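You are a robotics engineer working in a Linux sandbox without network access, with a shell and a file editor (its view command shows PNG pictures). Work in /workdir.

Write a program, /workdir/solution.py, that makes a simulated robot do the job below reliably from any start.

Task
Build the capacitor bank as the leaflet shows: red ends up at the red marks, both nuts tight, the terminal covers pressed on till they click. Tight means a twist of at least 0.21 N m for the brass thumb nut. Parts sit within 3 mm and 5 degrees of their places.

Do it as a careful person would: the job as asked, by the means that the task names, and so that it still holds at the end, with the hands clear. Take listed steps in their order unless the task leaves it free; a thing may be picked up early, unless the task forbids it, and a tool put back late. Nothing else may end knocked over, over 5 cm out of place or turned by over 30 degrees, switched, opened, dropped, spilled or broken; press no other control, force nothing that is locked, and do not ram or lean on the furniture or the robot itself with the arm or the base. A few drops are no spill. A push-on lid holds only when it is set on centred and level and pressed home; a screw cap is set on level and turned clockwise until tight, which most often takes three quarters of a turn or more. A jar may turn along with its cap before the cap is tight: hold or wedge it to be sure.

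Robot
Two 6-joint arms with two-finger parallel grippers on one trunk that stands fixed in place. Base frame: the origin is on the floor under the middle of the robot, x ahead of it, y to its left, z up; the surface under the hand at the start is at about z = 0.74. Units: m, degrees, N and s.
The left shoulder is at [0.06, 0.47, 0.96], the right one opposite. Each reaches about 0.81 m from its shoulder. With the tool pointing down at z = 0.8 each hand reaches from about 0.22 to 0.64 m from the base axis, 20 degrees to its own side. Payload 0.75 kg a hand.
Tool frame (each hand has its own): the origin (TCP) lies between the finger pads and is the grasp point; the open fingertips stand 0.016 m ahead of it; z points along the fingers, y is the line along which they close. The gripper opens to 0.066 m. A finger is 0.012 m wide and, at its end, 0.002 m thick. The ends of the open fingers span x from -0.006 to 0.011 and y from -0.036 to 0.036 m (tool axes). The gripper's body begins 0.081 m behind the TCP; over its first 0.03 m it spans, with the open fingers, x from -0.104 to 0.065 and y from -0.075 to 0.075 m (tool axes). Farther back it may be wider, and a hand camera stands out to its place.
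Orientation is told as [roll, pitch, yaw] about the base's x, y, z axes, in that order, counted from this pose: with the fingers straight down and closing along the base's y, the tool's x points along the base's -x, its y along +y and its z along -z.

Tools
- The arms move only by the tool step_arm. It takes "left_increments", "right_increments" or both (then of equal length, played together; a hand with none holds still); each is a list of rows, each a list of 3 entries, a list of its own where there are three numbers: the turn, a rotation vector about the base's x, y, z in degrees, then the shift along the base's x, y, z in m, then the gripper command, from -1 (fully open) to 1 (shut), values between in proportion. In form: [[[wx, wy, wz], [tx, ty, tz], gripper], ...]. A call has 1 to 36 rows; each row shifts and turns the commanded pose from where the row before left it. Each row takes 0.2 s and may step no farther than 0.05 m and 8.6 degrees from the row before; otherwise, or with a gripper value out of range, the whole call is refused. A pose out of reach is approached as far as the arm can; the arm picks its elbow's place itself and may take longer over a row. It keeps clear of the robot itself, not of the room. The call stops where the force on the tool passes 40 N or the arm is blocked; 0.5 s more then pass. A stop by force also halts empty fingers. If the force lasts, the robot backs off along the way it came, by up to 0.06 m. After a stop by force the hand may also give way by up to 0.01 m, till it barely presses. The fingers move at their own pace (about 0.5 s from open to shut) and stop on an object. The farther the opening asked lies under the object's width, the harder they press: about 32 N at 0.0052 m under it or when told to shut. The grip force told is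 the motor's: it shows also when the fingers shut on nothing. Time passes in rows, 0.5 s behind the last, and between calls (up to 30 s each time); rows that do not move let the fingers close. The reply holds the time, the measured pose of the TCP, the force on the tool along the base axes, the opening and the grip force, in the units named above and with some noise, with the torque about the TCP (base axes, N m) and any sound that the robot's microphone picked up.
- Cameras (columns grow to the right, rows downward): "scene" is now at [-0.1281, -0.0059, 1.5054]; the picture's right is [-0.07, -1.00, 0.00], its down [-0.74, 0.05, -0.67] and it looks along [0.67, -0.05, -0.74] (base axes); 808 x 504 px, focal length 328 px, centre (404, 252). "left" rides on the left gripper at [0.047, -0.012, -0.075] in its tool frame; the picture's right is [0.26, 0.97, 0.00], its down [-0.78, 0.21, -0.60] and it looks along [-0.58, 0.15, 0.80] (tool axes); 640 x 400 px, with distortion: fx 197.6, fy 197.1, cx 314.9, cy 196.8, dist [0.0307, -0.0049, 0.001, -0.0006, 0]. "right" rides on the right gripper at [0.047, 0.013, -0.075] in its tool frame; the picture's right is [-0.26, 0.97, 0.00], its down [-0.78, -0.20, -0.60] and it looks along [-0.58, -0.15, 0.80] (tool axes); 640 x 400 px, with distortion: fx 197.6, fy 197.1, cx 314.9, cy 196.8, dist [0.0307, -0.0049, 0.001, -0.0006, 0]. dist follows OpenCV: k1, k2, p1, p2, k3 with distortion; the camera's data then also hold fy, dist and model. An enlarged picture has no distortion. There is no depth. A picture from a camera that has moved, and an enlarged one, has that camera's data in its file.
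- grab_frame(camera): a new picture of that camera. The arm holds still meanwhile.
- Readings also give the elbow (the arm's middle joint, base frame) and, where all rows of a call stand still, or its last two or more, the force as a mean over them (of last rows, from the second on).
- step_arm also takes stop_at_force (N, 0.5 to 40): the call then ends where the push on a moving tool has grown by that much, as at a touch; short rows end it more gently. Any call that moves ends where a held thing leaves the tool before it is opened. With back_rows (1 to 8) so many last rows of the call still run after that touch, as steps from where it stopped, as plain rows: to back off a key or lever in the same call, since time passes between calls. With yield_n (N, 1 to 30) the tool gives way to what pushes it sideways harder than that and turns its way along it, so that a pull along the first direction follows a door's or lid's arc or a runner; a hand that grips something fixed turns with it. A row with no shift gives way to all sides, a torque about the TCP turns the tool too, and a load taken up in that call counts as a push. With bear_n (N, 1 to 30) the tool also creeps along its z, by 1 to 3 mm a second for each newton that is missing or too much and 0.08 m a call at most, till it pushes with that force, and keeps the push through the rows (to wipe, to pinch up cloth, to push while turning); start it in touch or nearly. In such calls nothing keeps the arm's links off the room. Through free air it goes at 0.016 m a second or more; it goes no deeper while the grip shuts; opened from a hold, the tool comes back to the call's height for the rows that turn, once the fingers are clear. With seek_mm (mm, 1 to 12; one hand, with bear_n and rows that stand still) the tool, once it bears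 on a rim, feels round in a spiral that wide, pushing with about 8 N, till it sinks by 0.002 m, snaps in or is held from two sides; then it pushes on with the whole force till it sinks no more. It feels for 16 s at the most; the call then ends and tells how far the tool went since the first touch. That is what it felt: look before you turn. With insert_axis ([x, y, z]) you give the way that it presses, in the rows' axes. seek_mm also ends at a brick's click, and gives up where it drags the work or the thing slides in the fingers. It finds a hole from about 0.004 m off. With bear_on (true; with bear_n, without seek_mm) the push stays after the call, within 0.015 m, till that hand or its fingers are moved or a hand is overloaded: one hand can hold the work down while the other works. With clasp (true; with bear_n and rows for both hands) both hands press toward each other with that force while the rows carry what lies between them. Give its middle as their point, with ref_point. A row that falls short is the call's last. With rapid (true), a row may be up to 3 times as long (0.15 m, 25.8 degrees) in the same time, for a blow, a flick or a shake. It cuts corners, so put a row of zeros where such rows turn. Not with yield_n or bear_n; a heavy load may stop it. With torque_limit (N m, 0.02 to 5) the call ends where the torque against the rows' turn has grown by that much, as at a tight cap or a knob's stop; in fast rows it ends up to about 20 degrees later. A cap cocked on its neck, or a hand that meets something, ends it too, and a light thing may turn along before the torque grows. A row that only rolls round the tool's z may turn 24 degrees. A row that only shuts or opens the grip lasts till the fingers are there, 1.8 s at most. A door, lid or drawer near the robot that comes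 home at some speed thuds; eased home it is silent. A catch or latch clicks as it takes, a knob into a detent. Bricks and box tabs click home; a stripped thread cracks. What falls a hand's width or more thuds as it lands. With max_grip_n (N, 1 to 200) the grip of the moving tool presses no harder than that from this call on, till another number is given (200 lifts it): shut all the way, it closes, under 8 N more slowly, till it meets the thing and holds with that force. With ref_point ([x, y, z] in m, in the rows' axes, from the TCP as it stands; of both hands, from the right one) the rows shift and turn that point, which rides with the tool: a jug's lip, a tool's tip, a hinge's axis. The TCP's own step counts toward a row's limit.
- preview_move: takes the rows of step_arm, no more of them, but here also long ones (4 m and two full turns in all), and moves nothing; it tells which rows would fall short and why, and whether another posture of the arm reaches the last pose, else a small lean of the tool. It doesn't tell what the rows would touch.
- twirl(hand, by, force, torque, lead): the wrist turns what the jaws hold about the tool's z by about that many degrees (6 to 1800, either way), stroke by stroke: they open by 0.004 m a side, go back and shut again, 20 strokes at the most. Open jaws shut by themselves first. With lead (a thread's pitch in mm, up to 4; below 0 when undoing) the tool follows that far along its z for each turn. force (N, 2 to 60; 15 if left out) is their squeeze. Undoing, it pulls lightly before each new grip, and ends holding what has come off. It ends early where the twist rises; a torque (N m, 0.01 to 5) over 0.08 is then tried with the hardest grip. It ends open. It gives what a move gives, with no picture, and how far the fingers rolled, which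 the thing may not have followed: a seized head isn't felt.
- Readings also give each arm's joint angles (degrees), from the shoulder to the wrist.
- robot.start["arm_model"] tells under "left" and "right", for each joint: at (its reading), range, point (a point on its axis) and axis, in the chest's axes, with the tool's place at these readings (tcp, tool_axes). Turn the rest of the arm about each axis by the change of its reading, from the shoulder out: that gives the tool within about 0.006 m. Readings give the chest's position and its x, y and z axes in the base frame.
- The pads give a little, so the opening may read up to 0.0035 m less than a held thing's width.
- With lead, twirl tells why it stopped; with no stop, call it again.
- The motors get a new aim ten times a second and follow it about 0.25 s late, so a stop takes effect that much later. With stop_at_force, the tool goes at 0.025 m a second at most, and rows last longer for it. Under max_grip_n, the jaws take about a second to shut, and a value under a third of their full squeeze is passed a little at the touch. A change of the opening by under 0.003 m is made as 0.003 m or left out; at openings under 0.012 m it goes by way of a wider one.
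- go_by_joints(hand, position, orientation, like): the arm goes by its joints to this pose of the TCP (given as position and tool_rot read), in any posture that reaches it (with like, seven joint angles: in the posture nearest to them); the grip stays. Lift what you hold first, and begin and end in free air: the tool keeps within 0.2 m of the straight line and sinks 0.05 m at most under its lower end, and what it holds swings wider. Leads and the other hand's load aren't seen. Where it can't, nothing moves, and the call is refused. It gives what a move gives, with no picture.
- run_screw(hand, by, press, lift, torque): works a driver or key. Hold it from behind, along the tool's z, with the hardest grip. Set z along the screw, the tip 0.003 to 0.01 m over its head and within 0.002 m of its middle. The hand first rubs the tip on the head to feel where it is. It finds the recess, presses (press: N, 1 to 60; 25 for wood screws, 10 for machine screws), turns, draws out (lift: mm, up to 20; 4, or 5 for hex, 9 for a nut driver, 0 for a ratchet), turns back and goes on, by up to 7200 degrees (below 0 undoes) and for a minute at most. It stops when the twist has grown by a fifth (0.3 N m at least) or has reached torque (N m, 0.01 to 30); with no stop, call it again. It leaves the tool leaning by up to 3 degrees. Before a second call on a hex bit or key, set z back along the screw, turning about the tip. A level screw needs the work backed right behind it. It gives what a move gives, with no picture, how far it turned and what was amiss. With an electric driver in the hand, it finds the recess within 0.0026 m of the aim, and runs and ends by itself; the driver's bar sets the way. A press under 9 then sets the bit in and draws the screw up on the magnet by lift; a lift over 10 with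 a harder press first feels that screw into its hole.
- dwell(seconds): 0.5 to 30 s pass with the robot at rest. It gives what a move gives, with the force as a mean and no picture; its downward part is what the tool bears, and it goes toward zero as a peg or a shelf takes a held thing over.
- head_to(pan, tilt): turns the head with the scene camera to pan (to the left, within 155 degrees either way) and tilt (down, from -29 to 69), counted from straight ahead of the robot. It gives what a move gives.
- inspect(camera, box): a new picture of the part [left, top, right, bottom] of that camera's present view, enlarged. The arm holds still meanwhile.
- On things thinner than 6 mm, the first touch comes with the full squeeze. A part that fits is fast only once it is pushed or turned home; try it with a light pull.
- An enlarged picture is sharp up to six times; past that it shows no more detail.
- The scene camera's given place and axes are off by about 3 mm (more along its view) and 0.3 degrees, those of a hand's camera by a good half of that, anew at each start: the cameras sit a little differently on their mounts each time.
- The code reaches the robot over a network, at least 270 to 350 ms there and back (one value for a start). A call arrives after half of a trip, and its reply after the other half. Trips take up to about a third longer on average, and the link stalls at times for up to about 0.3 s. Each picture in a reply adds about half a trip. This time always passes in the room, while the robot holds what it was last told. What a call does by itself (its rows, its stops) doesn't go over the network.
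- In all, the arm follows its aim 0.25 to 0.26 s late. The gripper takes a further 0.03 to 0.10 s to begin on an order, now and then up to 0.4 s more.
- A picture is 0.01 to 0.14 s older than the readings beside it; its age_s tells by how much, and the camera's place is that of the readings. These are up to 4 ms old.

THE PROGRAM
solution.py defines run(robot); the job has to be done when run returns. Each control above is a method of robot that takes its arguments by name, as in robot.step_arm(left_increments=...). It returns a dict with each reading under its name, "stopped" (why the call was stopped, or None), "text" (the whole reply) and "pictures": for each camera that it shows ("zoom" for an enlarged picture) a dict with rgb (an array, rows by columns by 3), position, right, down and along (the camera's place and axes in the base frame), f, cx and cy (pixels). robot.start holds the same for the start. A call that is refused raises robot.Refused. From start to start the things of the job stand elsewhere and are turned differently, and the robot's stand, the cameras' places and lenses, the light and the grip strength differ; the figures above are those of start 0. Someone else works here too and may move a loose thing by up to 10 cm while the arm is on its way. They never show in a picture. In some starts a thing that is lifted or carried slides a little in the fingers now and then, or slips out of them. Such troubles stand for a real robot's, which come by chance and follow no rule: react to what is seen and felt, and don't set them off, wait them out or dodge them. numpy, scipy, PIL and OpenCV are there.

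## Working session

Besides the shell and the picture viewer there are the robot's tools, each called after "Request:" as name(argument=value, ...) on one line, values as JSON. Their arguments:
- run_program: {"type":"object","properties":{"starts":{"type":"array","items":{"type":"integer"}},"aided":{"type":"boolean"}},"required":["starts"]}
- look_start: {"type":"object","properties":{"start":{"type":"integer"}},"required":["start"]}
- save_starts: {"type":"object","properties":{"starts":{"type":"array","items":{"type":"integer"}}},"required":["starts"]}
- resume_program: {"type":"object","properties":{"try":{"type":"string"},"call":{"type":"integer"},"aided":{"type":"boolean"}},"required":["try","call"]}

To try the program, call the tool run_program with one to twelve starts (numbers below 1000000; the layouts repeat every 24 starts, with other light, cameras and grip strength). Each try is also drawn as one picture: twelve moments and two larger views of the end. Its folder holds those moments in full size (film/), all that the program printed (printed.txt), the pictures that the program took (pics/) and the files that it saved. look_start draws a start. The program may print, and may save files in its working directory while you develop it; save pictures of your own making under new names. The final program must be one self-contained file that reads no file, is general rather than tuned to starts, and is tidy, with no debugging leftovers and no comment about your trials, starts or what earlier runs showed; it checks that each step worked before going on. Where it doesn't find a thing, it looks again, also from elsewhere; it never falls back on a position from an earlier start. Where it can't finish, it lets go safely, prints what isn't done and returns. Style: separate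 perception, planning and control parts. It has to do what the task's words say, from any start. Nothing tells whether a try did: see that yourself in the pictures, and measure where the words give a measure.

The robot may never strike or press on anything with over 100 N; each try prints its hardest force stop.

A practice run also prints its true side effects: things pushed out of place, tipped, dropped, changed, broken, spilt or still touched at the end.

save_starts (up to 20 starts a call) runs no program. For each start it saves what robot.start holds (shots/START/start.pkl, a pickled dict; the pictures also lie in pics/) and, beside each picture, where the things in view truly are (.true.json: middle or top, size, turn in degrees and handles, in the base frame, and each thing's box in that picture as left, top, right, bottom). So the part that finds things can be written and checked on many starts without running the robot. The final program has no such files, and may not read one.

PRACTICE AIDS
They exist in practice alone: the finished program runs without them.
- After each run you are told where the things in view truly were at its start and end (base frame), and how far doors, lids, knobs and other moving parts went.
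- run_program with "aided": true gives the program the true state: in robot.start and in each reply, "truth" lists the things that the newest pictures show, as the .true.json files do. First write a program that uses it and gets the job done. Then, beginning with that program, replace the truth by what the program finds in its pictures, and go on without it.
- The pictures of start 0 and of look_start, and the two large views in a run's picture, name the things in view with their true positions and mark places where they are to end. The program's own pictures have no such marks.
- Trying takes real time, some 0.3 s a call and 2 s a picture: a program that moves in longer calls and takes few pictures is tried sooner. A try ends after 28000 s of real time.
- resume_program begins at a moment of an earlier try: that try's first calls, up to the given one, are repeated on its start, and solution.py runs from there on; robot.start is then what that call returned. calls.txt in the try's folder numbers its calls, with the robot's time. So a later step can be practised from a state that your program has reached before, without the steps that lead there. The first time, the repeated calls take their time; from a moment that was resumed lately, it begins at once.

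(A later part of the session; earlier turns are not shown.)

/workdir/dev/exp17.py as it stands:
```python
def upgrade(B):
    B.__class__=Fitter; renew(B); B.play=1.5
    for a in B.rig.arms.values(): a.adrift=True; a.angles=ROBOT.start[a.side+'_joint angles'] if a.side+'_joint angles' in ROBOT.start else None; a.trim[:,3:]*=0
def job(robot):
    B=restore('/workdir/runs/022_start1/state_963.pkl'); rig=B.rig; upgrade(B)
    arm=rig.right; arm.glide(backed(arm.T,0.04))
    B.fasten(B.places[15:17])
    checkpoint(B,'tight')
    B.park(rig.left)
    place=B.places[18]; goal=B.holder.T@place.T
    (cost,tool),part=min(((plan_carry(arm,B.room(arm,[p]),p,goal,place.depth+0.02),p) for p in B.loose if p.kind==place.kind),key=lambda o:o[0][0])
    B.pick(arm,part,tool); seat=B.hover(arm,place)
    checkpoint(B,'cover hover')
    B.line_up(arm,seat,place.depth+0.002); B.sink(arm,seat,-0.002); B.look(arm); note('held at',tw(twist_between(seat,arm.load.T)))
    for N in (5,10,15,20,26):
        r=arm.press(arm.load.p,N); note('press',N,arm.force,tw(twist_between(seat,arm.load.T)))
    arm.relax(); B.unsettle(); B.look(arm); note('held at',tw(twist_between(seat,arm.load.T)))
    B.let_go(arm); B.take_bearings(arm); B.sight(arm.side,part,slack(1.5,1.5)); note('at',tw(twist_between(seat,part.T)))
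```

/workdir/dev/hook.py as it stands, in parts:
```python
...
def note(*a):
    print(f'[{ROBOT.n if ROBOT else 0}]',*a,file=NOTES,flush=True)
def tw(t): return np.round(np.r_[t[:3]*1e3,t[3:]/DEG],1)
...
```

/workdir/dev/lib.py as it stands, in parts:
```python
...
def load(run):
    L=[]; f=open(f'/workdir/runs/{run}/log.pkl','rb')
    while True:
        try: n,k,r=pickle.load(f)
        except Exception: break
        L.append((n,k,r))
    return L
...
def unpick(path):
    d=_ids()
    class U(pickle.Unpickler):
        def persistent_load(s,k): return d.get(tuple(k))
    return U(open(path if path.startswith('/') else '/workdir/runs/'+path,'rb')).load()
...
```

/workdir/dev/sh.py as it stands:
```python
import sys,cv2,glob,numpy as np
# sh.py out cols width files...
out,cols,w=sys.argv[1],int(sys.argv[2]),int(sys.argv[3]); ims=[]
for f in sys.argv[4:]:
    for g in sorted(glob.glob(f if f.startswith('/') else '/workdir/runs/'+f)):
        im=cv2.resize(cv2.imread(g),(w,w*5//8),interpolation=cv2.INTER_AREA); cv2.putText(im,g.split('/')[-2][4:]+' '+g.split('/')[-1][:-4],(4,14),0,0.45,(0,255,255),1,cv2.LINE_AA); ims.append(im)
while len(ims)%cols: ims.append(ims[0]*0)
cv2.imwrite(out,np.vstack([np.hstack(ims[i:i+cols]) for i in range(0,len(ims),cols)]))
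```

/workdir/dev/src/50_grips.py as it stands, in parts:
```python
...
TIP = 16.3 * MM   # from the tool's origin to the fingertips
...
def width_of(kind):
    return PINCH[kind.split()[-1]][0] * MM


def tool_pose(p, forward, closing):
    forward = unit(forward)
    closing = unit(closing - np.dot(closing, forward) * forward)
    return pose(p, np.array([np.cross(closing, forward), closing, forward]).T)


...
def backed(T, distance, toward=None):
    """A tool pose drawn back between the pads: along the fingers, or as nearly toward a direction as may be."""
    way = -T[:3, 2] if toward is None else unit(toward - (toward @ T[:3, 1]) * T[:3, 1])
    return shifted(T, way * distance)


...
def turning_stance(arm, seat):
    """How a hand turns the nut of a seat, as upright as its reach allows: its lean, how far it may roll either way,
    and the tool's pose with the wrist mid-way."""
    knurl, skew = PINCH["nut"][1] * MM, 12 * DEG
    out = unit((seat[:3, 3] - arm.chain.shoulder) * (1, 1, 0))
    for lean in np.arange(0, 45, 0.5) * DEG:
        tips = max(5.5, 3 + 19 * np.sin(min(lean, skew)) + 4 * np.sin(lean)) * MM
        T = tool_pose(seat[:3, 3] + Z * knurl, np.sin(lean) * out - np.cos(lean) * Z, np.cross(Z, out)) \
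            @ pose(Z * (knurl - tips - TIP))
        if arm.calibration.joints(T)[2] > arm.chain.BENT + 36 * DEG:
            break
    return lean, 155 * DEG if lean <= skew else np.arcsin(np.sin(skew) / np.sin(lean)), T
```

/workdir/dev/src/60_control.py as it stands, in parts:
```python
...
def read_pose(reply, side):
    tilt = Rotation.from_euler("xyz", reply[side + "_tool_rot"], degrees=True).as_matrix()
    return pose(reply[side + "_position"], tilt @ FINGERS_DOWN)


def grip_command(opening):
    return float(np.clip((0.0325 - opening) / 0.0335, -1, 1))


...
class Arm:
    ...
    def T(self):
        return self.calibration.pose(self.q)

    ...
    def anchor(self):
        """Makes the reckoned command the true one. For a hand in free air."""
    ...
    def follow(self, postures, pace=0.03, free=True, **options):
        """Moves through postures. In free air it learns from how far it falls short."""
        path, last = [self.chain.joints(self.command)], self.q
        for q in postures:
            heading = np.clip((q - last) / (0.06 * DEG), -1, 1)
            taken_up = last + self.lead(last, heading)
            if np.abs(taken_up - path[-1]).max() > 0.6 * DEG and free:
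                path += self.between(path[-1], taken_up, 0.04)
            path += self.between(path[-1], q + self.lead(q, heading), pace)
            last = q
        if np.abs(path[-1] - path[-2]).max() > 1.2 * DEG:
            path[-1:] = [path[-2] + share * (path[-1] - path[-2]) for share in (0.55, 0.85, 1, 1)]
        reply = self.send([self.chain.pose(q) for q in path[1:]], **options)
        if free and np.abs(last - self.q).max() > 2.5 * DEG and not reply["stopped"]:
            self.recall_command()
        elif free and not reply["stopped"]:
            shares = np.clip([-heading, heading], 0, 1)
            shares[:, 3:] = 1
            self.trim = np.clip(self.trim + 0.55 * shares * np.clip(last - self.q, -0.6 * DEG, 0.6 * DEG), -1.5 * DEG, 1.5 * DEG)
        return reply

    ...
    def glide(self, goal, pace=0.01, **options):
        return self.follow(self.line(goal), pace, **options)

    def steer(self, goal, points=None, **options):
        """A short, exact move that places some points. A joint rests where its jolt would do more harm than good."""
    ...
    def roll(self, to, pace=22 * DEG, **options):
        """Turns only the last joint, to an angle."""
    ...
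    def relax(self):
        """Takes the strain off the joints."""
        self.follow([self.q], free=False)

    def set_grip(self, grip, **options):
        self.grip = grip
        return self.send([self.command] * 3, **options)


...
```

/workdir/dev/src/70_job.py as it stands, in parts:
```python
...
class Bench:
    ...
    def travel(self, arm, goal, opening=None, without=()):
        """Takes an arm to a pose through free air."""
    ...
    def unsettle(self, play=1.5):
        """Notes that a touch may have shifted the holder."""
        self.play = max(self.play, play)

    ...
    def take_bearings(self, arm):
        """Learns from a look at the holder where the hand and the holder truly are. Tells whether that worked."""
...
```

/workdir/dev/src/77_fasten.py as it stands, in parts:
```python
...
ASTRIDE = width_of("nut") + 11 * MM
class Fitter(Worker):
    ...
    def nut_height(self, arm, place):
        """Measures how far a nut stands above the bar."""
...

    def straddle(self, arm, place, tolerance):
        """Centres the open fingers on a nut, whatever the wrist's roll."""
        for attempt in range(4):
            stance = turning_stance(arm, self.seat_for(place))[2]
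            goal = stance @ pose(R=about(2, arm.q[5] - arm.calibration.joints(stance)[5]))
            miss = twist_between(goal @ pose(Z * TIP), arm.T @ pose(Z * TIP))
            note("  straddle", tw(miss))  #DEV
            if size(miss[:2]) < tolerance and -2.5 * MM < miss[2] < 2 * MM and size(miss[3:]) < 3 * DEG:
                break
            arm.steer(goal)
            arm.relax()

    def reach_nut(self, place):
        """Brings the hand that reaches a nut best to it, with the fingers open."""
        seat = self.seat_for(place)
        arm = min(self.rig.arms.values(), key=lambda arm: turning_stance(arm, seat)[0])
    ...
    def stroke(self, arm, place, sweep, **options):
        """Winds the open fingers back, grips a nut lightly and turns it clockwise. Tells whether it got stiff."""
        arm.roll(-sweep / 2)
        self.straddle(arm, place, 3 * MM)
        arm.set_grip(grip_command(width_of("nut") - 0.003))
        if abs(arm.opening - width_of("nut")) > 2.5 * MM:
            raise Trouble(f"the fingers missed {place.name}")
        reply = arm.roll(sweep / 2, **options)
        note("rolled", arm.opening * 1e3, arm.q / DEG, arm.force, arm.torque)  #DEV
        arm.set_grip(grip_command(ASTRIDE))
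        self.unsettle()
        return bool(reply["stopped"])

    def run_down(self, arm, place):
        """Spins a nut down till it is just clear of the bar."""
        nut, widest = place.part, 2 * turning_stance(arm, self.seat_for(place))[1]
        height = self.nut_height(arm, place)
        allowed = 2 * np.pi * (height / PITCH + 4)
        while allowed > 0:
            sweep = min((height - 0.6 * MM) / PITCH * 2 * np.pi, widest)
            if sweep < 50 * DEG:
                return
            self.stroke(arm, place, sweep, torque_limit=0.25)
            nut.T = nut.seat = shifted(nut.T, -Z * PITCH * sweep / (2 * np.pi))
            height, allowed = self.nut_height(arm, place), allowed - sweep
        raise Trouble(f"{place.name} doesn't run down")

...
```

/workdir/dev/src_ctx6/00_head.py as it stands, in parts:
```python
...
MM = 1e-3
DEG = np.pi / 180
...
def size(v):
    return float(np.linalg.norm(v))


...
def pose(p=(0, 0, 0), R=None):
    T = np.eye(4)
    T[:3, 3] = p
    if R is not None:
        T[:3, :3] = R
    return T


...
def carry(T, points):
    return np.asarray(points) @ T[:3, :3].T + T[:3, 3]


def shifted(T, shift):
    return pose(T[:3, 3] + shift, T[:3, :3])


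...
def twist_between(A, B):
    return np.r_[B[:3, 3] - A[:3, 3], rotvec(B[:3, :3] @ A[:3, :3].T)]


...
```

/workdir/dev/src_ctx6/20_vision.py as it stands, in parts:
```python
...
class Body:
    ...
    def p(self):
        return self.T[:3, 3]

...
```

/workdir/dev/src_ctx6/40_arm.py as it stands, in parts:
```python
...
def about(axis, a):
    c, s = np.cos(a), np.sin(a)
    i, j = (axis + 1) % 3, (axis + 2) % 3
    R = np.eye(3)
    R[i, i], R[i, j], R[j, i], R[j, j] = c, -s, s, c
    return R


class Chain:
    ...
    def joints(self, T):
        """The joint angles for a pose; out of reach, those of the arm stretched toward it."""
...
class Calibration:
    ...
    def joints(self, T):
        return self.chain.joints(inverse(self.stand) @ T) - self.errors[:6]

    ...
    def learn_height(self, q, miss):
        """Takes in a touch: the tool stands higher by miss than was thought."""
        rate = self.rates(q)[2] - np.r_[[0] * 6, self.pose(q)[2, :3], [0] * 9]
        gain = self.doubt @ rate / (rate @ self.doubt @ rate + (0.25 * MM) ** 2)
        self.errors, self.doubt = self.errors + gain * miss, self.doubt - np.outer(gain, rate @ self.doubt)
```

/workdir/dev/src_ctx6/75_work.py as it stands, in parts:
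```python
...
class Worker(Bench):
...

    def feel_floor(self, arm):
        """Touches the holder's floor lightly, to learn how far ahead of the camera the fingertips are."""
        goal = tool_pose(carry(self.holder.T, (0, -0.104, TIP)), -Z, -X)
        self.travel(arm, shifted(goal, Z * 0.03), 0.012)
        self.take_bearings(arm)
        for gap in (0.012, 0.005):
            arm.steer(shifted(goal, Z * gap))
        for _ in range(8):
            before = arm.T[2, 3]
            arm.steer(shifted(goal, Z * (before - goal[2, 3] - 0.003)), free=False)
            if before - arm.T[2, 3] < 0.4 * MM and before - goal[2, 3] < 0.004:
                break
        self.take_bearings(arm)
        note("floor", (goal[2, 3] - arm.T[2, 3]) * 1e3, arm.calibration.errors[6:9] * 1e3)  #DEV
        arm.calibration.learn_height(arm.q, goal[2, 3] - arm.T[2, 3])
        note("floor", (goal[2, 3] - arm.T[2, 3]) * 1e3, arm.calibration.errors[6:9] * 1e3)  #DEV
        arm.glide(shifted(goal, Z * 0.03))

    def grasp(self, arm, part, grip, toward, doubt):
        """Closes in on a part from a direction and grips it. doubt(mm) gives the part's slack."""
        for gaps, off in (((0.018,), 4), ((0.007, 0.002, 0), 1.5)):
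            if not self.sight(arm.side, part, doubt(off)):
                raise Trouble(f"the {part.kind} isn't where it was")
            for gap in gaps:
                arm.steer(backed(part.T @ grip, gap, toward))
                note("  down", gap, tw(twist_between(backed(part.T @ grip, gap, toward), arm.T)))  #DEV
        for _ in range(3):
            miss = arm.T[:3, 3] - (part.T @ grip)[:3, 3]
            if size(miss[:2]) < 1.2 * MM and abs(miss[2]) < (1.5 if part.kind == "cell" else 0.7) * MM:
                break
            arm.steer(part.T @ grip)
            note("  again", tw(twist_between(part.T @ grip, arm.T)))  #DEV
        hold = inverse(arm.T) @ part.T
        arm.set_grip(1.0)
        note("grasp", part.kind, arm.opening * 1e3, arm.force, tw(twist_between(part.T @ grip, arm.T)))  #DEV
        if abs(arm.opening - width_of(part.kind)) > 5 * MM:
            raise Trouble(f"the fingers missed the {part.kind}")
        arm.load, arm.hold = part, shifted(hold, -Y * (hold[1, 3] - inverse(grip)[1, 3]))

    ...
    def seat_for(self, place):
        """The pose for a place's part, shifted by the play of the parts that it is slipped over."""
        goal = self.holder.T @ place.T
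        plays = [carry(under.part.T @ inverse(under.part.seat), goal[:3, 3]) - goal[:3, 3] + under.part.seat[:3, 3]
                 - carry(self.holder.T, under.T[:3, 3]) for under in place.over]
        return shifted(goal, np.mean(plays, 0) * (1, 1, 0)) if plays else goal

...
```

```bash
cd /workdir/dev; python3 - <<'P'
f='src/50_grips.py'; s=open(f).read()
s=s.replace("tips = max(5.5, 3 + 19 * np.sin(min(lean, skew)) + 4 * np.sin(lean)) * MM","tips = (6 + 8 * np.sin(min(lean, skew)) + 2 * np.sin(lean)) * MM")
s=s.replace("arm.chain.BENT + 36 * DEG:","arm.chain.BENT + (40 if lean < 11 * DEG else 33) * DEG:")
open(f,'w').write(s)
f='src/60_control.py'; s=open(f).read()
s=s.replace('''            self.trim = np.clip(self.trim + 0.55 * shares * np.clip(last - self.q, -0.6 * DEG, 0.6 * DEG), -1.5 * DEG, 1.5 * DEG)''',
'''            shares[:, 1:3] *= np.sin(min(last[2] - self.chain.BENT, np.pi / 2))
            self.trim = np.clip(self.trim + 0.4 * shares * np.clip(last - self.q, -0.6 * DEG, 0.6 * DEG), -1.5 * DEG, 1.5 * DEG)''')
open(f,'w').write(s)

f='src/75_work.py'; s=open(f).read()
a=s.index('    def feel_floor'); b=s.index('    def grasp')
s=s[:a]+'''    def feel(self, arm, goal):
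        """Lets the fingertips down on a face that they should touch at a pose, to learn how far ahead they truly are."""
        stuck = 0
        for _ in range(12):
            before = arm.T[2, 3]
            arm.steer(shifted(goal, Z * (before - goal[2, 3] - 0.003 - 0.002 * stuck)), free=False)
            stuck = stuck + 1 if before - arm.T[2, 3] < 0.4 * MM else 0
            note("  feel", tw(twist_between(goal, arm.T)))  #DEV
            if stuck >= 2 and before - goal[2, 3] < 0.005:
                break
        arm.relax()
        self.unsettle()
        miss = goal[2, 3] - arm.T[2, 3]
        if self.take_bearings(arm) and stuck >= 2:
            note("floor", miss * 1e3, (goal[2, 3] - arm.T[2, 3]) * 1e3, arm.calibration.errors[6:9] * 1e3)  #DEV
            arm.calibration.learn_height(arm.q, goal[2, 3] - arm.T[2, 3])

    def feel_floor(self, arm):
        goal = tool_pose(carry(self.holder.T, (0, -0.104, TIP)), -Z, -X)
        self.travel(arm, shifted(goal, Z * 0.03), 0.012)
        self.take_bearings(arm)
        for gap in (0.012, 0.005):
            arm.steer(shifted(goal, Z * gap))
        self.feel(arm, goal)
        arm.glide(shifted(goal, Z * 0.03), free=False)

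'''+s[b:]
s=s.replace('''        arm.relax()
        self.unsettle()
        miss = goal[2, 3] - arm.T[2, 3]
        if self.take_bearings(arm) and stuck >= 2:
            note("floor", miss * 1e3, (goal[2, 3]''','''        self.unsettle()
        if self.take_bearings(arm) and stuck >= 2:
            note("floor", (goal[2, 3]''')
open(f,'w').write(s)

f='src/77_fasten.py'; s=open(f).read()
a=s.index('    def straddle'); b=s.index('    def run_down')
s=s[:a]+'''    def astride(self, arm, place):
        """The tool's pose for turning a nut, at the wrist's present roll."""
        stance = turning_stance(arm, self.seat_for(place))[2]
        return stance @ pose(R=about(2, arm.q[5] - arm.calibration.joints(stance)[5]))

    def straddle(self, arm, place, tolerance):
        """Centres the open fingers on a nut, between the bar and the top of the knurl."""
        room = 2 * MM + 0.6 * max(place.part.p[2] - self.seat_for(place)[2, 3] - 1.5 * MM, 0)
        for attempt in range(6):
            goal = self.astride(arm, place)
            miss = twist_between(goal @ pose(Z * TIP), arm.T @ pose(Z * TIP))
            note("  straddle", tw(miss))  #DEV
            if size(miss[:2]) < tolerance + attempt * 0.3 * MM and -1.8 * MM < miss[2] < room and size(miss[3:]) < 3 * DEG:
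                return
            arm.steer(shifted(goal, Z * (room - 2 * MM) / 2))

    def come_down(self, arm, place):
        """Lowers the open fingers on both sides of a nut."""
        arm.roll(0)
        for gap in (0.022, 0.009):
            self.nut_height(arm, place)
            arm.steer(backed(self.astride(arm, place), gap))
        self.straddle(arm, place, 1.5 * MM)

    def reach_nut(self, place):
        """Brings the hand that reaches a nut best to it, and feels for the bar beside the nut."""
        seat = self.seat_for(place)
        arm = min(self.rig.arms.values(), key=lambda arm: turning_stance(arm, seat)[0])
        lean, _, stance = turning_stance(arm, seat)
        note("reach", arm.side, lean / DEG)  #DEV
        self.travel(arm, backed(stance, 0.04), ASTRIDE)
        self.come_down(arm, place)
        stance = self.astride(arm, place)
        self.feel(arm, shifted(stance, Z * (seat[2, 3] + 6 * MM * np.sin(lean) - carry(stance, Z * TIP)[2])))
        arm.glide(self.astride(arm, place), free=False)
        self.straddle(arm, place, 1.5 * MM)
        return arm

    def stroke(self, arm, place, sweep, **options):
        """Winds the open fingers back, grips a nut lightly and turns it clockwise. Tells whether it got stiff."""
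        self.straddle(arm, place, 3 * MM)
        reply = arm.roll(-sweep / 2)
        if not reply["stopped"]:
            self.straddle(arm, place, 3 * MM)
            arm.set_grip(grip_command(width_of("nut") - 0.003))
            reply = arm.roll(sweep / 2, **options)
        note("rolled", arm.opening * 1e3, arm.q / DEG, arm.force, arm.torque)  #DEV
        self.unsettle()
        if reply["stopped"]:
            arm.relax()
        arm.set_grip(grip_command(ASTRIDE))
        if reply["stopped"] and "torque" not in reply["stopped"]:
            arm.glide(backed(arm.T, 0.03), free=False)
            arm.anchor()
            self.come_down(arm, place)
        return "torque" in (reply["stopped"] or "")

'''+s[b:]
open(f,'w').write(s)
P
sed -i 's/a.trim\[:,3:\]\*=0/a.trim*=0/' exp17.py; ./build.sh exp17.py
```

```text
(no output)
```

Request:
resume_program(try="022_start1", call=963)

```text
start 1: the program ran to its end; ended at 2113 s after 296 calls; force stops 0; side effects: bank base is still touched; picture: runs/028_start1/film.png
truly, at the start (base frame, m): capacitor cell middle [0.312, 0.274, 0.763], turned 149.0 degrees; capacitor cell middle [0.471, 0.228, 0.792], turned 74.0 degrees; capacitor cell middle [0.384, 0.044, 0.763], turned 109.0 degrees; capacitor cell middle [0.395, 0.152, 0.792], turned 102.0 degrees; capacitor cell middle [0.678, 0.145, 0.763], turned -29.0 degrees; capacitor cell middle [0.547, 0.228, 0.792], turned 130.0 degrees; link bar middle [0.329, -0.117, 0.756], turned 5.0 degrees; link bar middle [0.333, -0.168, 0.756], turned 2.0 degrees; link bar middle [0.337, -0.22, 0.756], turned 4.0 degrees; link bar middle [0.341, -0.272, 0.756], turned 6.0 degrees; link bar middle [0.344, -0.324, 0.756], turned 3.0 degrees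; cell spacer middle [0.565, -0.13, 0.759], turned -93.0 degrees; clamp bar middle [0.642, -0.134, 0.761], turned -93.0 degrees; red terminal middle [0.665, -0.42, 0.756], turned -38.0 degrees; white terminal middle [0.575, -0.433, 0.756], turned 63.0 degrees; red terminal cover middle [0.505, -0.394, 0.751], turned 80.0 degrees
truly, at the end (base frame, m): capacitor cell middle [0.486, -0.052, 0.799], turned 145.0 degrees; capacitor cell middle [0.49, 0.001, 0.799], turned -129.0 degrees; capacitor cell middle [0.478, -0.155, 0.799], turned 145.0 degrees; capacitor cell middle [0.482, -0.103, 0.799], turned 23.0 degrees; capacitor cell middle [0.471, -0.259, 0.799], turned 144.0 degrees; capacitor cell middle [0.475, -0.207, 0.799], turned -177.0 degrees; link bar middle [0.488, -0.025, 0.756], turned 85.0 degrees; link bar middle [0.481, -0.129, 0.756], turned 86.0 degrees; cell spacer middle [0.48, -0.13, 0.821], turned -94.0 degrees; clamp bar middle [0.481, -0.13, 0.849], turned -94.0 degrees; red terminal middle [0.49, 0.0, 0.855], turned -10.0 degrees; white terminal middle [0.471, -0.26, 0.855], turned 84.0 degrees; red terminal cover middle [0.505, -0.394, 0.751], turned 80.0 degrees; brass thumb nut middle [0.466, -0.313, 0.86], turned -174.0 degrees; black terminal cover middle [0.439, -0.492, 0.751], turned -120.0 degrees; brass thumb nut middle [0.494, 0.054, 0.86], turned 145.0 degrees
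```

```bash
cd /workdir/dev; ./nt 028_start1 . | grep -v "sight\|bearings\|slid" | cut -c1-150 | tail -150; grep "  !" ../runs/028_start1/notes.txt | cut -c1-400
```

```text
[1045] HEIGHT nut 2 3.27
[1045] straddle [-0.4 -0.7 -0.6 -0.4 -0.7 -0.2]
[1046] straddle [0.1 -0.2 -2.1 -0.3 -0.6 -0.1]
[1047] straddle [-0.3 0.5 2.5 -0.4 -0.6 -0.1]
[1049] ! step_arm stopped in row 4 (left hand): the held thing left the tool; the commanded pose is now the measured one ['stopped in row 4 (left hand
[1049] rolled 25.8 [-43.87 45.49 52.91 -3.78 74.53 -99.95] [8.4 -7.5 2.3] [0.23 0.19 -0.02]
[1056] HEIGHT nut 2 3.81
[1059] HEIGHT nut 2 4.26
[1060] straddle [-1.5 2.1 5.1 1.2 0.3 -0.3]
[1061] straddle [-0.8 1.6 -1.5 1.2 0.3 -0.3]
[1063] HEIGHT nut 2 3.11
[1063] straddle [-0.6 0.9 -1.3 1.5 0.7 -0.3]
[1064] straddle [0.1 -1 -2.2 1 0.5 -0.2]
[1065] straddle [0 0.3 -0.2 1.2 0.5 -0.2]
[1067] rolled 26.700000000000003 [-43.9 47.23 50.01 -3.35 76.73 154.6] [20.2 -18.6 -1] [0.19 0.38 0.07]
[1070] HEIGHT nut 2 2.33
[1070] straddle [-0.5 -0.7 3.5 0.8 -0.3 -0.5]
[1071] straddle [1.2 -1.2 1 0.6 -0.4 -0.4]
[1072] straddle [0.5 -0.6 -3 1 -0.1 -0.4]
[1073] straddle [0.4 0.1 1.7 1 -0.2 -0.4]
[1075] ! step_arm stopped in row 7 (left hand): the held thing left the tool; the commanded pose is now the measured one ['stopped in row 7 (left hand
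[1075] rolled 25.5 [-43.92 47.18 49.45 -2.86 77.55 -32.08] [13.6 -11.3 3.8] [0.34 0.31 -0.1]
[1082] HEIGHT nut 2 2.93
[1085] HEIGHT nut 2 2.47
[1086] straddle [-1 1.7 9.4 0.7 -0.4 -0.3]
[1087] straddle [0.2 -0.9 3.6 0.3 -0.4 -0.3]
[1088] straddle [-0.1 -0.4 0.7 0.3 -0.3 -0.3]
[1090] HEIGHT nut 2 1.59
[1090] straddle [0.1 -0.8 0 0.7 0.1 -0.3]
[1091] straddle [-0.2 1 -3.5 1.2 0.3 -0.3]
[1092] straddle [0.8 -0.2 0.9 0.7 -0.2 -0.3]
[1094] ! step_arm stopped in row 4 (left hand): the held thing left the tool; the commanded pose is now the measured one ['stopped in row 4 (left hand
[1094] rolled 24.6 [-44.93 46.75 50.91 -3.98 75.91 -77.73] [5.2 -5.4 2.4] [0.19 0.15 -0.1]
[1101] HEIGHT nut 2 2.83
[1104] HEIGHT nut 2 1.96
[1105] straddle [-0.1 1.3 9.9 -0.1 0 0.1]
[1106] straddle [-0.7 0.5 -0.8 0.1 0.7 0.2]
[1108] HEIGHT nut 2 1.45
[1108] straddle [-0.5 0.1 -1.4 0.5 1 0.1]
[1109] straddle [-0.3 -0.2 -2.5 0.3 0.9 0.2]
[1110] straddle [0.1 0.3 -0.1 0.4 0.9 0.2]
[1112] rolled 26.4 [-43.28 47.2 50.32 -3.62 75.51 121.75] [1.8 0.9 -1.6] [-0.25 -0.52 0.14]
[1115] HEIGHT nut 2 0.79
[1115] straddle [2.2 -1.2 2.7 -0.2 -0.3 0.1]
[1116] straddle [0.6 0.8 -1.9 0.2 0.4 0.1]
[1117] straddle [-0.1 1.1 -1.9 0.2 0.6 0.2]
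[1118] straddle [-0.7 -0.7 -1.1 -0.2 0.7 0.2]
[1119] straddle [1.2 -1.5 2.9 -0.6 0.1 0.2]
[1120] straddle [1.5 -0.7 1 -0.2 0 0.1]
[1122] rolled 26.700000000000003 [-43.51 47.3 50.52 -4.2 76.41 27.14] [-2.3 1.5 5.7] [0.34 0.26 0.12]
[1125] HEIGHT nut 2 1.04
[1125] straddle [0.6 1.7 -1.9 0.8 0.9 0.2]
[1126] straddle [0.3 0.8 -0.4 0.3 1 0.3]
[1127] straddle [1.4 -1.5 2.9 -0.3 0.7 0.3]
[1128] straddle [-0.5 0 -0.8 0.4 1.3 0.3]
[1130] ! step_arm stopped in row 3 (left hand): the held thing left the tool; the commanded pose is now the measured one ['stopped in row 3 (left hand
[1130] rolled 26.1 [-43.52 47.73 50.05 -4.63 77.72 -9.94] [-14 12 -4.5] [-0.22 -0.41 0.04]
[1137] HEIGHT nut 2 1.12
[1140] HEIGHT nut 2 1.75
[1141] straddle [-3 2.2 5.2 -0.1 1.3 0.5]
[1142] straddle [1 -1.4 1.7 -0.8 0.4 0.4]
[1144] HEIGHT nut 2 1.36
[1144] straddle [1.2 -1.6 1.5 -0.9 0.5 0.5]
[1145] straddle [1 0.5 -2.2 -0.3 0.7 0.5]
[1146] straddle [-0.4 -0.1 -0.8 -0.5 1.1 0.5]
[1148] ! step_arm stopped in row 7 (left hand): the held thing left the tool; the commanded pose is now the measured one ['stopped in row 7 (left hand
[1148] rolled 23.5 [-43.19 46.28 51.71 -4.84 76.65 19.17] [-5.4 4.4 0.7] [-0.2 -0.33 0.07]
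[1155] HEIGHT nut 2 1.51
[1158] HEIGHT nut 2 0.84
[1159] straddle [-2.3 2.4 7.4 0.2 0.4 0.1]
[1160] straddle [-0.6 1 -0.8 0.1 0.4 0.1]
[1162] HEIGHT nut 2 0.9
[1162] straddle [-0.4 0.2 -0.9 0.3 0.7 0.1]
[1163] straddle [0 0.3 -2.5 0.3 0.6 0.1]
[1164] straddle [0.6 0.3 -0.2 0.1 0.4 0.1]
[1166] ! step_arm stopped in row 6 (left hand): the held thing left the tool; the commanded pose is now the measured one ['stopped in row 6 (left hand
[1166] rolled 23.2 [-43.84 46.54 50.98 -4.04 75.65 43.61] [-6.3 5.4 -2.3] [-0.28 -0.34 0.02]
[1173] HEIGHT nut 2 1.54
[1176] HEIGHT nut 2 1.68
[1177] straddle [-1.1 0.7 8.6 0.6 0.2 -0.2]
[1178] straddle [0.6 -0.7 2 0.5 0.1 -0.2]
[1180] HEIGHT nut 2 0.84
[1180] straddle [0.5 -1.3 2 0.5 0.1 -0.2]
[1181] straddle [0.1 1 -0.4 1 0.3 -0.2]
[1182] straddle [-0.3 0.9 -1.3 1.1 0.3 -0.2]
[1184] rolled 26.700000000000003 [-43.69 47.74 49.91 -3.14 76.96 33.76] [-21.7 21.4 0.5] [-0.3 -0.21 0.14]
[1187] HEIGHT nut 2 0.77
[1187] ===== nut 2 down t=1976 real=725
[1189] straddle [0.5 -1.5 2.7 0.1 -0.1 -0.3]
[1190] straddle [-0.9 -1.8 -5.9 -0.1 0.9 -0.4]
[1191] straddle [-1.5 -1 -5.8 0.2 1.1 -0.6]
[1192] straddle [-1.6 -0.8 -5.6 0.3 1.1 -0.7]
[1193] straddle [-1.3 -1.1 -5.3 0.3 1 -0.7]
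[1194] straddle [1.2 0.1 -1.8 0.8 0.2 -0.9]
[1196] straddle [0.7 0.5 0.5 -0.1 -2.7 1.2]
[1198] ! step_arm stopped in row 7 (right hand): the held thing left the tool; the commanded pose is now the measured one ['stopped in row 7 (right ha
[1198] rolled 25.2 [21.32 21.58 96.17 -4.15 62.15 -73.18] [-1 0.5 1.1] [0.03 -0.28 0.03]
[1205] HEIGHT nut 1 1.67
[1208] HEIGHT nut 1 1.3
[1209] straddle [1.5 1.2 10.5 -0.2 -0.1 0.3]
[1210] straddle [1.5 0.6 2.2 -0.3 0.6 0.1]
[1211] straddle [0 0 -0.5 -0.6 1.1 0.2]
[1213] HEIGHT nut 1 1.03
[1213] straddle [0.2 -0.3 -0.5 -0.7 1.1 0.2]
[1214] straddle [-0.6 -0.4 -1.2 -0.7 1.4 0.1]
[1216] ! step_arm stopped in row 12 (right hand): the torque grew by the amount asked; the commanded pose is now the measured one ['stopped in row 12 
[1216] rolled 26.1 [20.99 23.98 93.28 -2.04 66.53 -39.2] [-2.3 -0.3 -0.2] [0.14 -0.37 -0.07]
[1220] HEIGHT nut 1 0.58
[1223] straddle [0.7 1.9 -0.9 1.6 0.9 -0.1]
[1224] straddle [0.6 3.6 -0.9 2.1 0.9 -0.1]
[1225] straddle [2.3 -0.5 6.7 0.3 -0.3 -0.1]
[1226] straddle [1.2 -0.9 6.1 0.7 0.3 -0.1]
[1227] straddle [2.2 -1.7 7.1 -0.1 -0.4 -0.1]
[1228] straddle [0.6 -1.8 3.5 0.4 0.4 -0.1]
[1229] straddle [3.9 -2.9 6.7 -0.4 -0.9 -0.1]
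[1232] ! step_arm stopped in row 13 (left hand): the torque grew by the amount asked; the commanded pose is now the measured one ['stopped in row 13 (
[1232] rolled 25.2 [-44.9 47.6 49.95 -4.84 76.5 -31.66] [-18.8 17.8 -4.4] [-0.3 -0.28 0.07]
[1236] HEIGHT nut 2 1.27
[1236] straddle [-19.5 -17.3 1.6 -0.1 2.1 -1.8]
[1237] straddle [-8.6 -15.9 3.1 -1 0.4 -1.2]
[1238] straddle [-7.5 -15.5 3.1 -1.1 0.4 -1.1]
[1239] straddle [2.6 -4.9 7.2 -0.1 -0.3 -0.2]
[1240] straddle [9.8 -0.3 15.3 -1 -2.6 0.1]
[1241] straddle [7 -1.6 12.6 -1.8 -1.1 0.6]
[1243] straddle [3.5 -0.9 9.2 2.3 -1.1 -0.9]
[1244] straddle [6.4 3 12.5 2.1 -1.2 -0.4]
[1245] straddle [-0.8 0.1 1.2 0 -0.2 -0.1]
[1247] rolled 25.2 [-43.31 46.06 50.35 -3 74.14 119.34] [0.2 1.8 -0.3] [-0.1 -0.22 0.05]
[1250] HEIGHT nut 2 0.45
[1250] straddle [-8.1 -3.6 13.3 1 -0.2 -1.2]
[1251] straddle [1.8 3.7 -3.6 1.4 0.7 0.1]
[1252] straddle [3.7 -1.8 7.2 0.2 0.4 0.2]
[1253] straddle [1.9 -0.4 1.2 0.2 0.4 0.1]
[1254] straddle [0.4 -2.1 1 -1.2 0.5 0.5]
[1256] rolled 25.2 [-42.4 46.55 50.2 -4.09 72.56 119.12] [17.3 -15.6 2] [0.29 0.25 0.02]
[1259] HEIGHT nut 2 1.48
[1259] Traceback (most recent call last):
 File "solution.py", line 2029, in run
 try: job(robot)
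 ~~~^^^^^^^
 File "solution.py", line 2038, in job
 B.fasten(B.places[15:17])
 ~~~~~~~~^^^^^^^^^^^^^^^^^
 File "solution.py", line 1961, in fasten
 work(hands[place], place)
 ~~~~^^^^^^^^^^^^^^^^^^^^^
 File "solution.py", line 1930, in snug
 raise Trouble(f"{place.name} doesn't come to bear")
<run_path>.Trouble: nut 2 doesn't come to bear

[1049]   ! step_arm stopped in row 4 (left hand): the held thing left the tool; the commanded pose is now the measured one ['stopped in row 4 (left hand): the held thing left the tool; the commanded pose is now the measured one']
[1075]   ! step_arm stopped in row 7 (left hand): the held thing left the tool; the commanded pose is now the measured one ['stopped in row 7 (left hand): the held thing left the tool; the commanded pose is now the measured one']
[1094]   ! step_arm stopped in row 4 (left hand): the held thing left the tool; the commanded pose is now the measured one ['stopped in row 4 (left hand): the held thing left the tool; the commanded pose is now the measured one']
[1130]   ! step_arm stopped in row 3 (left hand): the held thing left the tool; the commanded pose is now the measured one ['stopped in row 3 (left hand): the held thing left the tool; the commanded pose is now the measured one']
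[1148]   ! step_arm stopped in row 7 (left hand): the held thing left the tool; the commanded pose is now the measured one ['stopped in row 7 (left hand): the held thing left the tool; the commanded pose is now the measured one']
[1166]   ! step_arm stopped in row 6 (left hand): the held thing left the tool; the commanded pose is now the measured one ['stopped in row 6 (left hand): the held thing left the tool; the commanded pose is now the measured one']
[1198]   ! step_arm stopped in row 7 (right hand): the held thing left the tool; the commanded pose is now the measured one ['stopped in row 7 (right hand): the held thing left the tool; the commanded pose is now the measured one']
[1216]   ! step_arm stopped in row 12 (right hand): the torque grew by the amount asked; the commanded pose is now the measured one ['stopped in row 12 (right hand): the torque grew by the amount asked; the commanded pose is now the measured one']
[1232]   ! step_arm stopped in row 13 (left hand): the torque grew by the amount asked; the commanded pose is now the measured one ['stopped in row 13 (left hand): the torque grew by the amount asked; the commanded pose is now the measured one']
```

```bash
cd /workdir/dev; ./nt 028_start1 . | grep -v "sight\|bearings\|slid" | cut -c1-130 | head -84;  python3 sh.py /tmp/a.jpg 4 400 '028_start1/o1045*' '028_start1/o1070*' '028_start1/o1090*' '028_start1/o1125*' '028_start1/o1187*' '028_start1/o1213*' '028_start1/o1220*' '028_start1/o1259*'
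```

```text
[964] reach right 0.0
[965] travel right 1 [0 1 0.8 -0.1 0 0.1] q [21.55 20.22 90.38 -1.81 71 0.24]
[969] HEIGHT nut 1 0.73
[972] HEIGHT nut 1 1.13
[973] straddle [-0.4 -0.3 9.4 -0.6 1.1 0.2]
[974] straddle [1.4 0.6 2 0 -0.3 0.1]
[975] feel [-0.2 -0.1 5.6 -0.2 0 -0.3]
[976] feel [0.5 0.4 3.1 -0.2 0.1 0.3]
[977] feel [0.5 -0.2 1.3 -0.3 0.2 -0.1]
[978] feel [0.8 0.1 0.4 -0.2 0.2 -0.1]
[979] feel [0.9 0.1 0.4 -0.1 0.2 -0.1]
[980] feel [1 0.1 0.3 -0.1 0.1 0]
[981] floor -0.3940530136838927 [0.18 0.81 -0.99]
[982] straddle [-0.5 0 -0.2 0 0.2 0]
[984] HEIGHT nut 1 0.78
[984] straddle [0.3 0 0.5 -0.1 0.1 0]
[985] straddle [1.2 0.2 2 0.1 -0.1 -0.1]
[987] rolled 26.700000000000003 [21.21 22.94 93.98 -1.58 64.3 25.6] [8 3.2 -0.2] [-0.02 0.47 0.04]
[990] HEIGHT nut 1 0.53
[990] ===== nut 1 down t=1659 real=72
[990] reach left 8.0
[991] travel left 1 [-0.9 -1.1 -0.8 0 -0.2 0] q [-44.12 43.37 50.35 -3.31 79.28 -1.39]
[995] HEIGHT nut 2 8.47
[998] HEIGHT nut 2 8.57
[999] straddle [-0.4 1.3 12.1 0.7 -0.5 -0.4]
[1000] straddle [0.5 -1.4 5 0.3 -0.6 -0.4]
[1001] feel [1 -0.6 9.7 0.6 -0.7 0.2]
[1002] feel [-0.5 -0.3 5.9 0.7 -0.2 0.2]
[1003] feel [0.5 -0.2 2.7 0.9 -0.2 0.2]
[1004] feel [0.7 -0.5 1.5 0.8 -0.4 0.2]
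[1005] feel [0.7 -0.5 1.3 0.8 -0.4 0.2]
[1006] feel [0.9 -0.6 1 0.8 -0.4 0.2]
[1007] floor -1.306016264537968 [1.27 0.71 -1.25]
[1008] straddle [-0.4 0.9 0 0.1 0 0]
[1010] HEIGHT nut 2 8.27
[1010] straddle [-0.4 0.4 0.9 -0.3 -0.3 0]
[1011] straddle [-0.8 1 1.8 -0.3 -0.3 0]
[1013] rolled 26.700000000000003 [-43.76 45.76 52.45 -3.8 74.41 154.42] [7.3 -7.8 -4.3] [-0.2 -0.02 0.08]
[1016] HEIGHT nut 2 7.16
[1016] straddle [-0.4 -0.8 4.8 -0.6 -0.6 -0.1]
[1017] straddle [-0.1 0 4.1 -0.6 -0.5 0]
[1019] rolled 26.700000000000003 [-43.75 45.41 52.72 -3.85 74.35 154.45] [-3.1 3.3 -1.4] [-0.22 -0.23 0.09]
[1022] HEIGHT nut 2 6.29
[1022] straddle [-0.4 -0.4 7.1 -0.6 -1 -0.2]
[1023] straddle [1.1 -0.6 4.1 -0.6 -1.2 -0.2]
[1024] straddle [0.8 0.3 -1.2 0 -0.8 -0.2]
[1026] rolled 26.700000000000003 [-43.85 46.26 52.83 -3.48 73.49 154.61] [4 -3.3 2.3] [0.12 0.23 0.04]
[1029] HEIGHT nut 2 5.15
[1029] straddle [-0.5 -0.5 -2.3 -0.1 -0.8 -0.3]
[1030] straddle [-0.1 0.6 2.9 0.1 -0.9 -0.3]
[1031] straddle [0.4 0.4 5.4 -0.2 -1.2 -0.3]
[1032] straddle [0.2 -0.9 -0.1 -0.3 -0.9 -0.3]
[1034] rolled 26.700000000000003 [-43.8 46.3 52.74 -3.62 73.59 154.69] [4.9 -3.5 4.5] [0.24 0.25 0.08]
[1037] HEIGHT nut 2 4.07
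[1037] straddle [-0.2 -0.6 -2.6 -0.2 -0.6 -0.2]
[1038] straddle [0 1 3 -0.2 -1 -0.2]
[1039] straddle [0.3 0.9 6.4 -0.4 -1.1 -0.2]
[1040] straddle [0.1 -0.7 1.6 -0.6 -1 -0.2]
[1042] rolled 26.700000000000003 [-43.78 46.15 52.67 -3.72 73.83 154.41] [7 -7 8.2] [0.26 0.4 0.06]
[1045] HEIGHT nut 2 3.27
[1045] straddle [-0.4 -0.7 -0.6 -0.4 -0.7 -0.2]
[1046] straddle [0.1 -0.2 -2.1 -0.3 -0.6 -0.1]
[1047] straddle [-0.3 0.5 2.5 -0.4 -0.6 -0.1]
[1049] ! step_arm stopped in row 4 (left hand): the held thing left the tool; the commanded pose is now the measured one ['stopped
[1049] rolled 25.8 [-43.87 45.49 52.91 -3.78 74.53 -99.95] [8.4 -7.5 2.3] [0.23 0.19 -0.02]
[1056] HEIGHT nut 2 3.81
[1059] HEIGHT nut 2 4.26
[1060] straddle [-1.5 2.1 5.1 1.2 0.3 -0.3]
[1061] straddle [-0.8 1.6 -1.5 1.2 0.3 -0.3]
[1063] HEIGHT nut 2 3.11
[1063] straddle [-0.6 0.9 -1.3 1.5 0.7 -0.3]
[1064] straddle [0.1 -1 -2.2 1 0.5 -0.2]
[1065] straddle [0 0.3 -0.2 1.2 0.5 -0.2]
[1067] rolled 26.700000000000003 [-43.9 47.23 50.01 -3.35 76.73 154.6] [20.2 -18.6 -1] [0.19 0.38 0.07]
[1070] HEIGHT nut 2 2.33
[1070] straddle [-0.5 -0.7 3.5 0.8 -0.3 -0.5]
[1071] straddle [1.2 -1.2 1 0.6 -0.4 -0.4]
[1072] straddle [0.5 -0.6 -3 1 -0.1 -0.4]
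[1073] straddle [0.4 0.1 1.7 1 -0.2 -0.4]
[1075] ! step_arm stopped in row 7 (left hand): the held thing left the tool; the commanded pose is now the measured one ['stopped
[1075] rolled 25.5 [-43.92 47.18 49.45 -2.86 77.55 -32.08] [13.6 -11.3 3.8] [0.34 0.31 -0.1]
[1082] HEIGHT nut 2 2.93
[1085] HEIGHT nut 2 2.47
[1086] straddle [-1 1.7 9.4 0.7 -0.4 -0.3]
```

View /tmp/a.jpg

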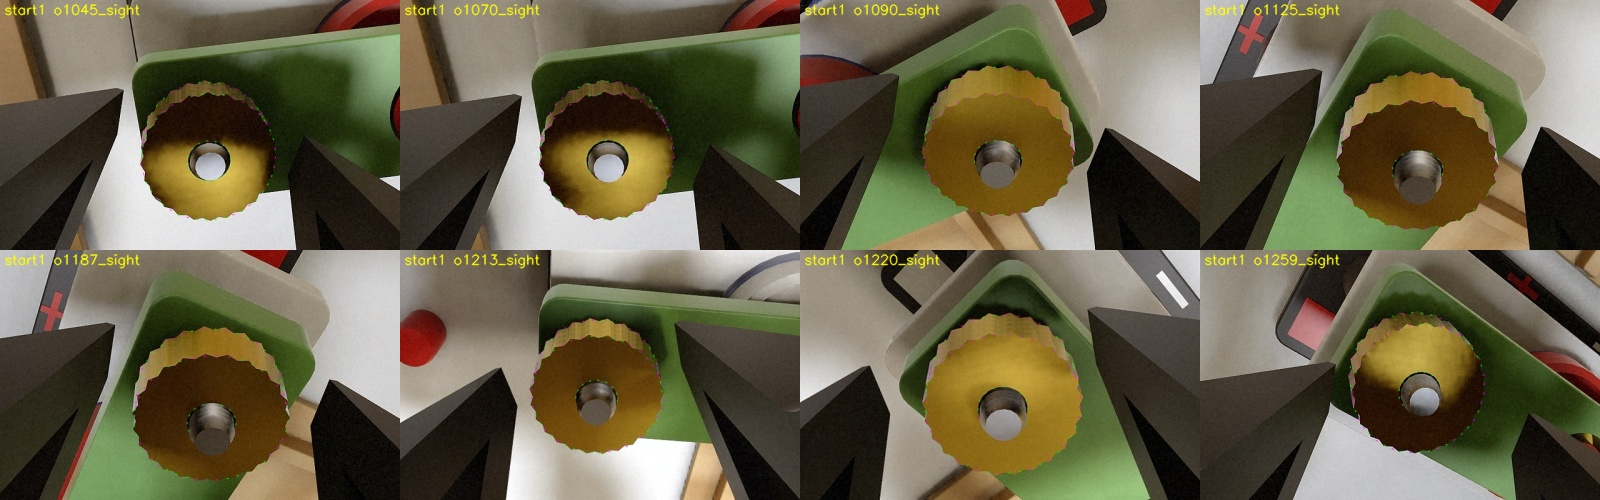

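```bash
cd /workdir/dev; cat > an17.py <<'P'
exec(open('/workdir/dev/lib.py').read())
np.set_printoptions(precision=2,suppress=True,linewidth=200)
B=unpick('028_start1/state_1187.pkl')[1]; L=load('028_start1')
for side,pl in (('left',16),('right',15)):
  arm=B.rig.arms[side]; seat=B.holder.T@B.places[pl].T; prev=None
  for i,(n,k,r) in enumerate(L):
    c=963+i
    if n=='step_arm' and side+'_increments' in k:
        rows=k[side+'_increments']; g=rows[-1][2]
        q=arm.chain.joints(read_pose(r,side)); T=arm.calibration.pose(q); tip=(carry(T,Z*TIP)-seat[:3,3])*1e3
        if g>0 and g<0.9 and abs(np.array([x[0] for x in rows])).sum()>20:
            print(c,side,'from',prev[0].round(1),round(prev[1]),'w',prev[2],'to',tip.round(1),round(q[5]/DEG),'w',r[side+'_grip_width'],'F',r[side+'_finger_force'],'tool',((tip-prev[0])@T[:3,:3]).round(1),(r['stopped'] or '')[-75:-45])
        prev=tip,q[5]/DEG,r[side+'_grip_width']
P
python3 an17.py | sed 's/  */ /g; s/\[ /[/g'
```

```text
1013 left from [-1.3 2.3 9.7] -155 w 0.0267 to [-1.2 0.3 12.3] 154 w 0.0267 F 12.0 tool [1.1 2. -2.4] 
1019 left from [-1.1 1.3 12.6] -155 w 0.0273 to [-1.6 0.6 14.3] 154 w 0.0267 F 11.2 tool [0. 0.9 -1.7] 
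1026 left from [-0.3 0.5 5.3] -155 w 0.0273 to [-0.4 -0. 5.5] 155 w 0.0267 F 11.0 tool [0.1 0.5 -0.1] 
1034 left from [-0.5 0.1 7.2] -155 w 0.0273 to [-0.4 -0. 5.5] 155 w 0.0267 F 10.5 tool [-0.1 -0. 1.7] 
1042 left from [-0.8 0.7 8.7] -155 w 0.0273 to [-0.8 0.1 7.3] 154 w 0.0267 F 11.1 tool [0. 0.5 1.4] 
1049 left from [-1.5 2.1 10.9] -155 w 0.027 to [-3.4 1.1 12.3] -100 w 0.0258 F 0.2 tool [2. 0.8 -1.4] ): the held thing left the too
1067 left from [-0.7 0.9 9.1] -155 w 0.027 to [-1.2 0.6 9.9] 155 w 0.0267 F 9.7 tool [-0.3 0.4 -0.8] 
1075 left from [-1.3 1.2 9.5] -155 w 0.027 to [-0.4 2.1 13.2] -32 w 0.0255 F 0.0 tool [-1. 0.9 -3.6] ): the held thing left the too
1094 left from [-0.9 0.1 8.9] -143 w 0.0273 to [-10.4 -8.2 10. ] -78 w 0.0246 F 0.0 tool [12.4 -2.2 -1.1] ): the held thing left the too
1112 left from [-1.1 0.1 7.9] -122 w 0.0267 to [4.9 2.2 9.1] 122 w 0.0264 F 7.8 tool [6.4 -0.5 -0.8] 
1122 left from [-0.2 0.2 7.9] -27 w 0.0267 to [-1.4 2.2 6.4] 27 w 0.0267 F 10.1 tool [2.4 -0.6 1.2] 
1130 left from [-2. -0.5 6.2] -63 w 0.027 to [-5.1 3.5 4.2] -10 w 0.0261 F 8.4 tool [5. 1.6 1.5] ): the held thing left the too
1148 left from [-1.5 -0.2 7.9] -109 w 0.0273 to [-3.9 5.9 10.1] 19 w 0.0235 F 0.1 tool [6.3 0.6 -2.9] ): the held thing left the too
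1166 left from [-0.6 0.3 8.8] -43 w 0.027 to [-1.9 -1.4 12. ] 44 w 0.0232 F 0.5 tool [-2. -1. -3.2] ): the held thing left the too
1184 left from [-0.6 0.6 6.3] -34 w 0.0267 to [-0. 3.7 5.2] 34 w 0.0267 F 11.1 tool [3. 1.1 0.9] 
1232 left from [-0.2 -4.6 10.2] -121 w 0.0261 to [-12.1 -10.7 6.5] -32 w 0.0252 F 0.2 tool [10.3 -8.5 3.5] torque grew by the amount aske
1247 left from [9.1 -0.6 10.5] -123 w 0.0258 to [11. -1.3 21.6] 119 w 0.0252 F 0.0 tool [2.8 2.8 -10.6] 
1256 left from [16.8 -1.3 9.3] -120 w 0.0258 to [19.1 -1.2 18.4] 119 w 0.0252 F 0.0 tool [3. 2.2 -8.6] 
987 right from [0.5 -0.5 8.3] -26 w 0.0267 to [0.6 -1.1 8.1] 26 w 0.0267 F 8.0 tool [-0.2 -0.6 0.1] 
1198 right from [-0.2 -1.4 6.3] -119 w 0.0267 to [0.5 -9.3 8.6] -73 w 0.0252 F 1.9 tool [8. -0.1 -2.1] ): the held thing left the too
1216 right from [-1.5 -0.7 4.8] -120 w 0.027 to [-3.9 -6.3 3.5] -39 w 0.0261 F 7.6 tool [6. -0.8 1.4] torque grew by the amount aske
```

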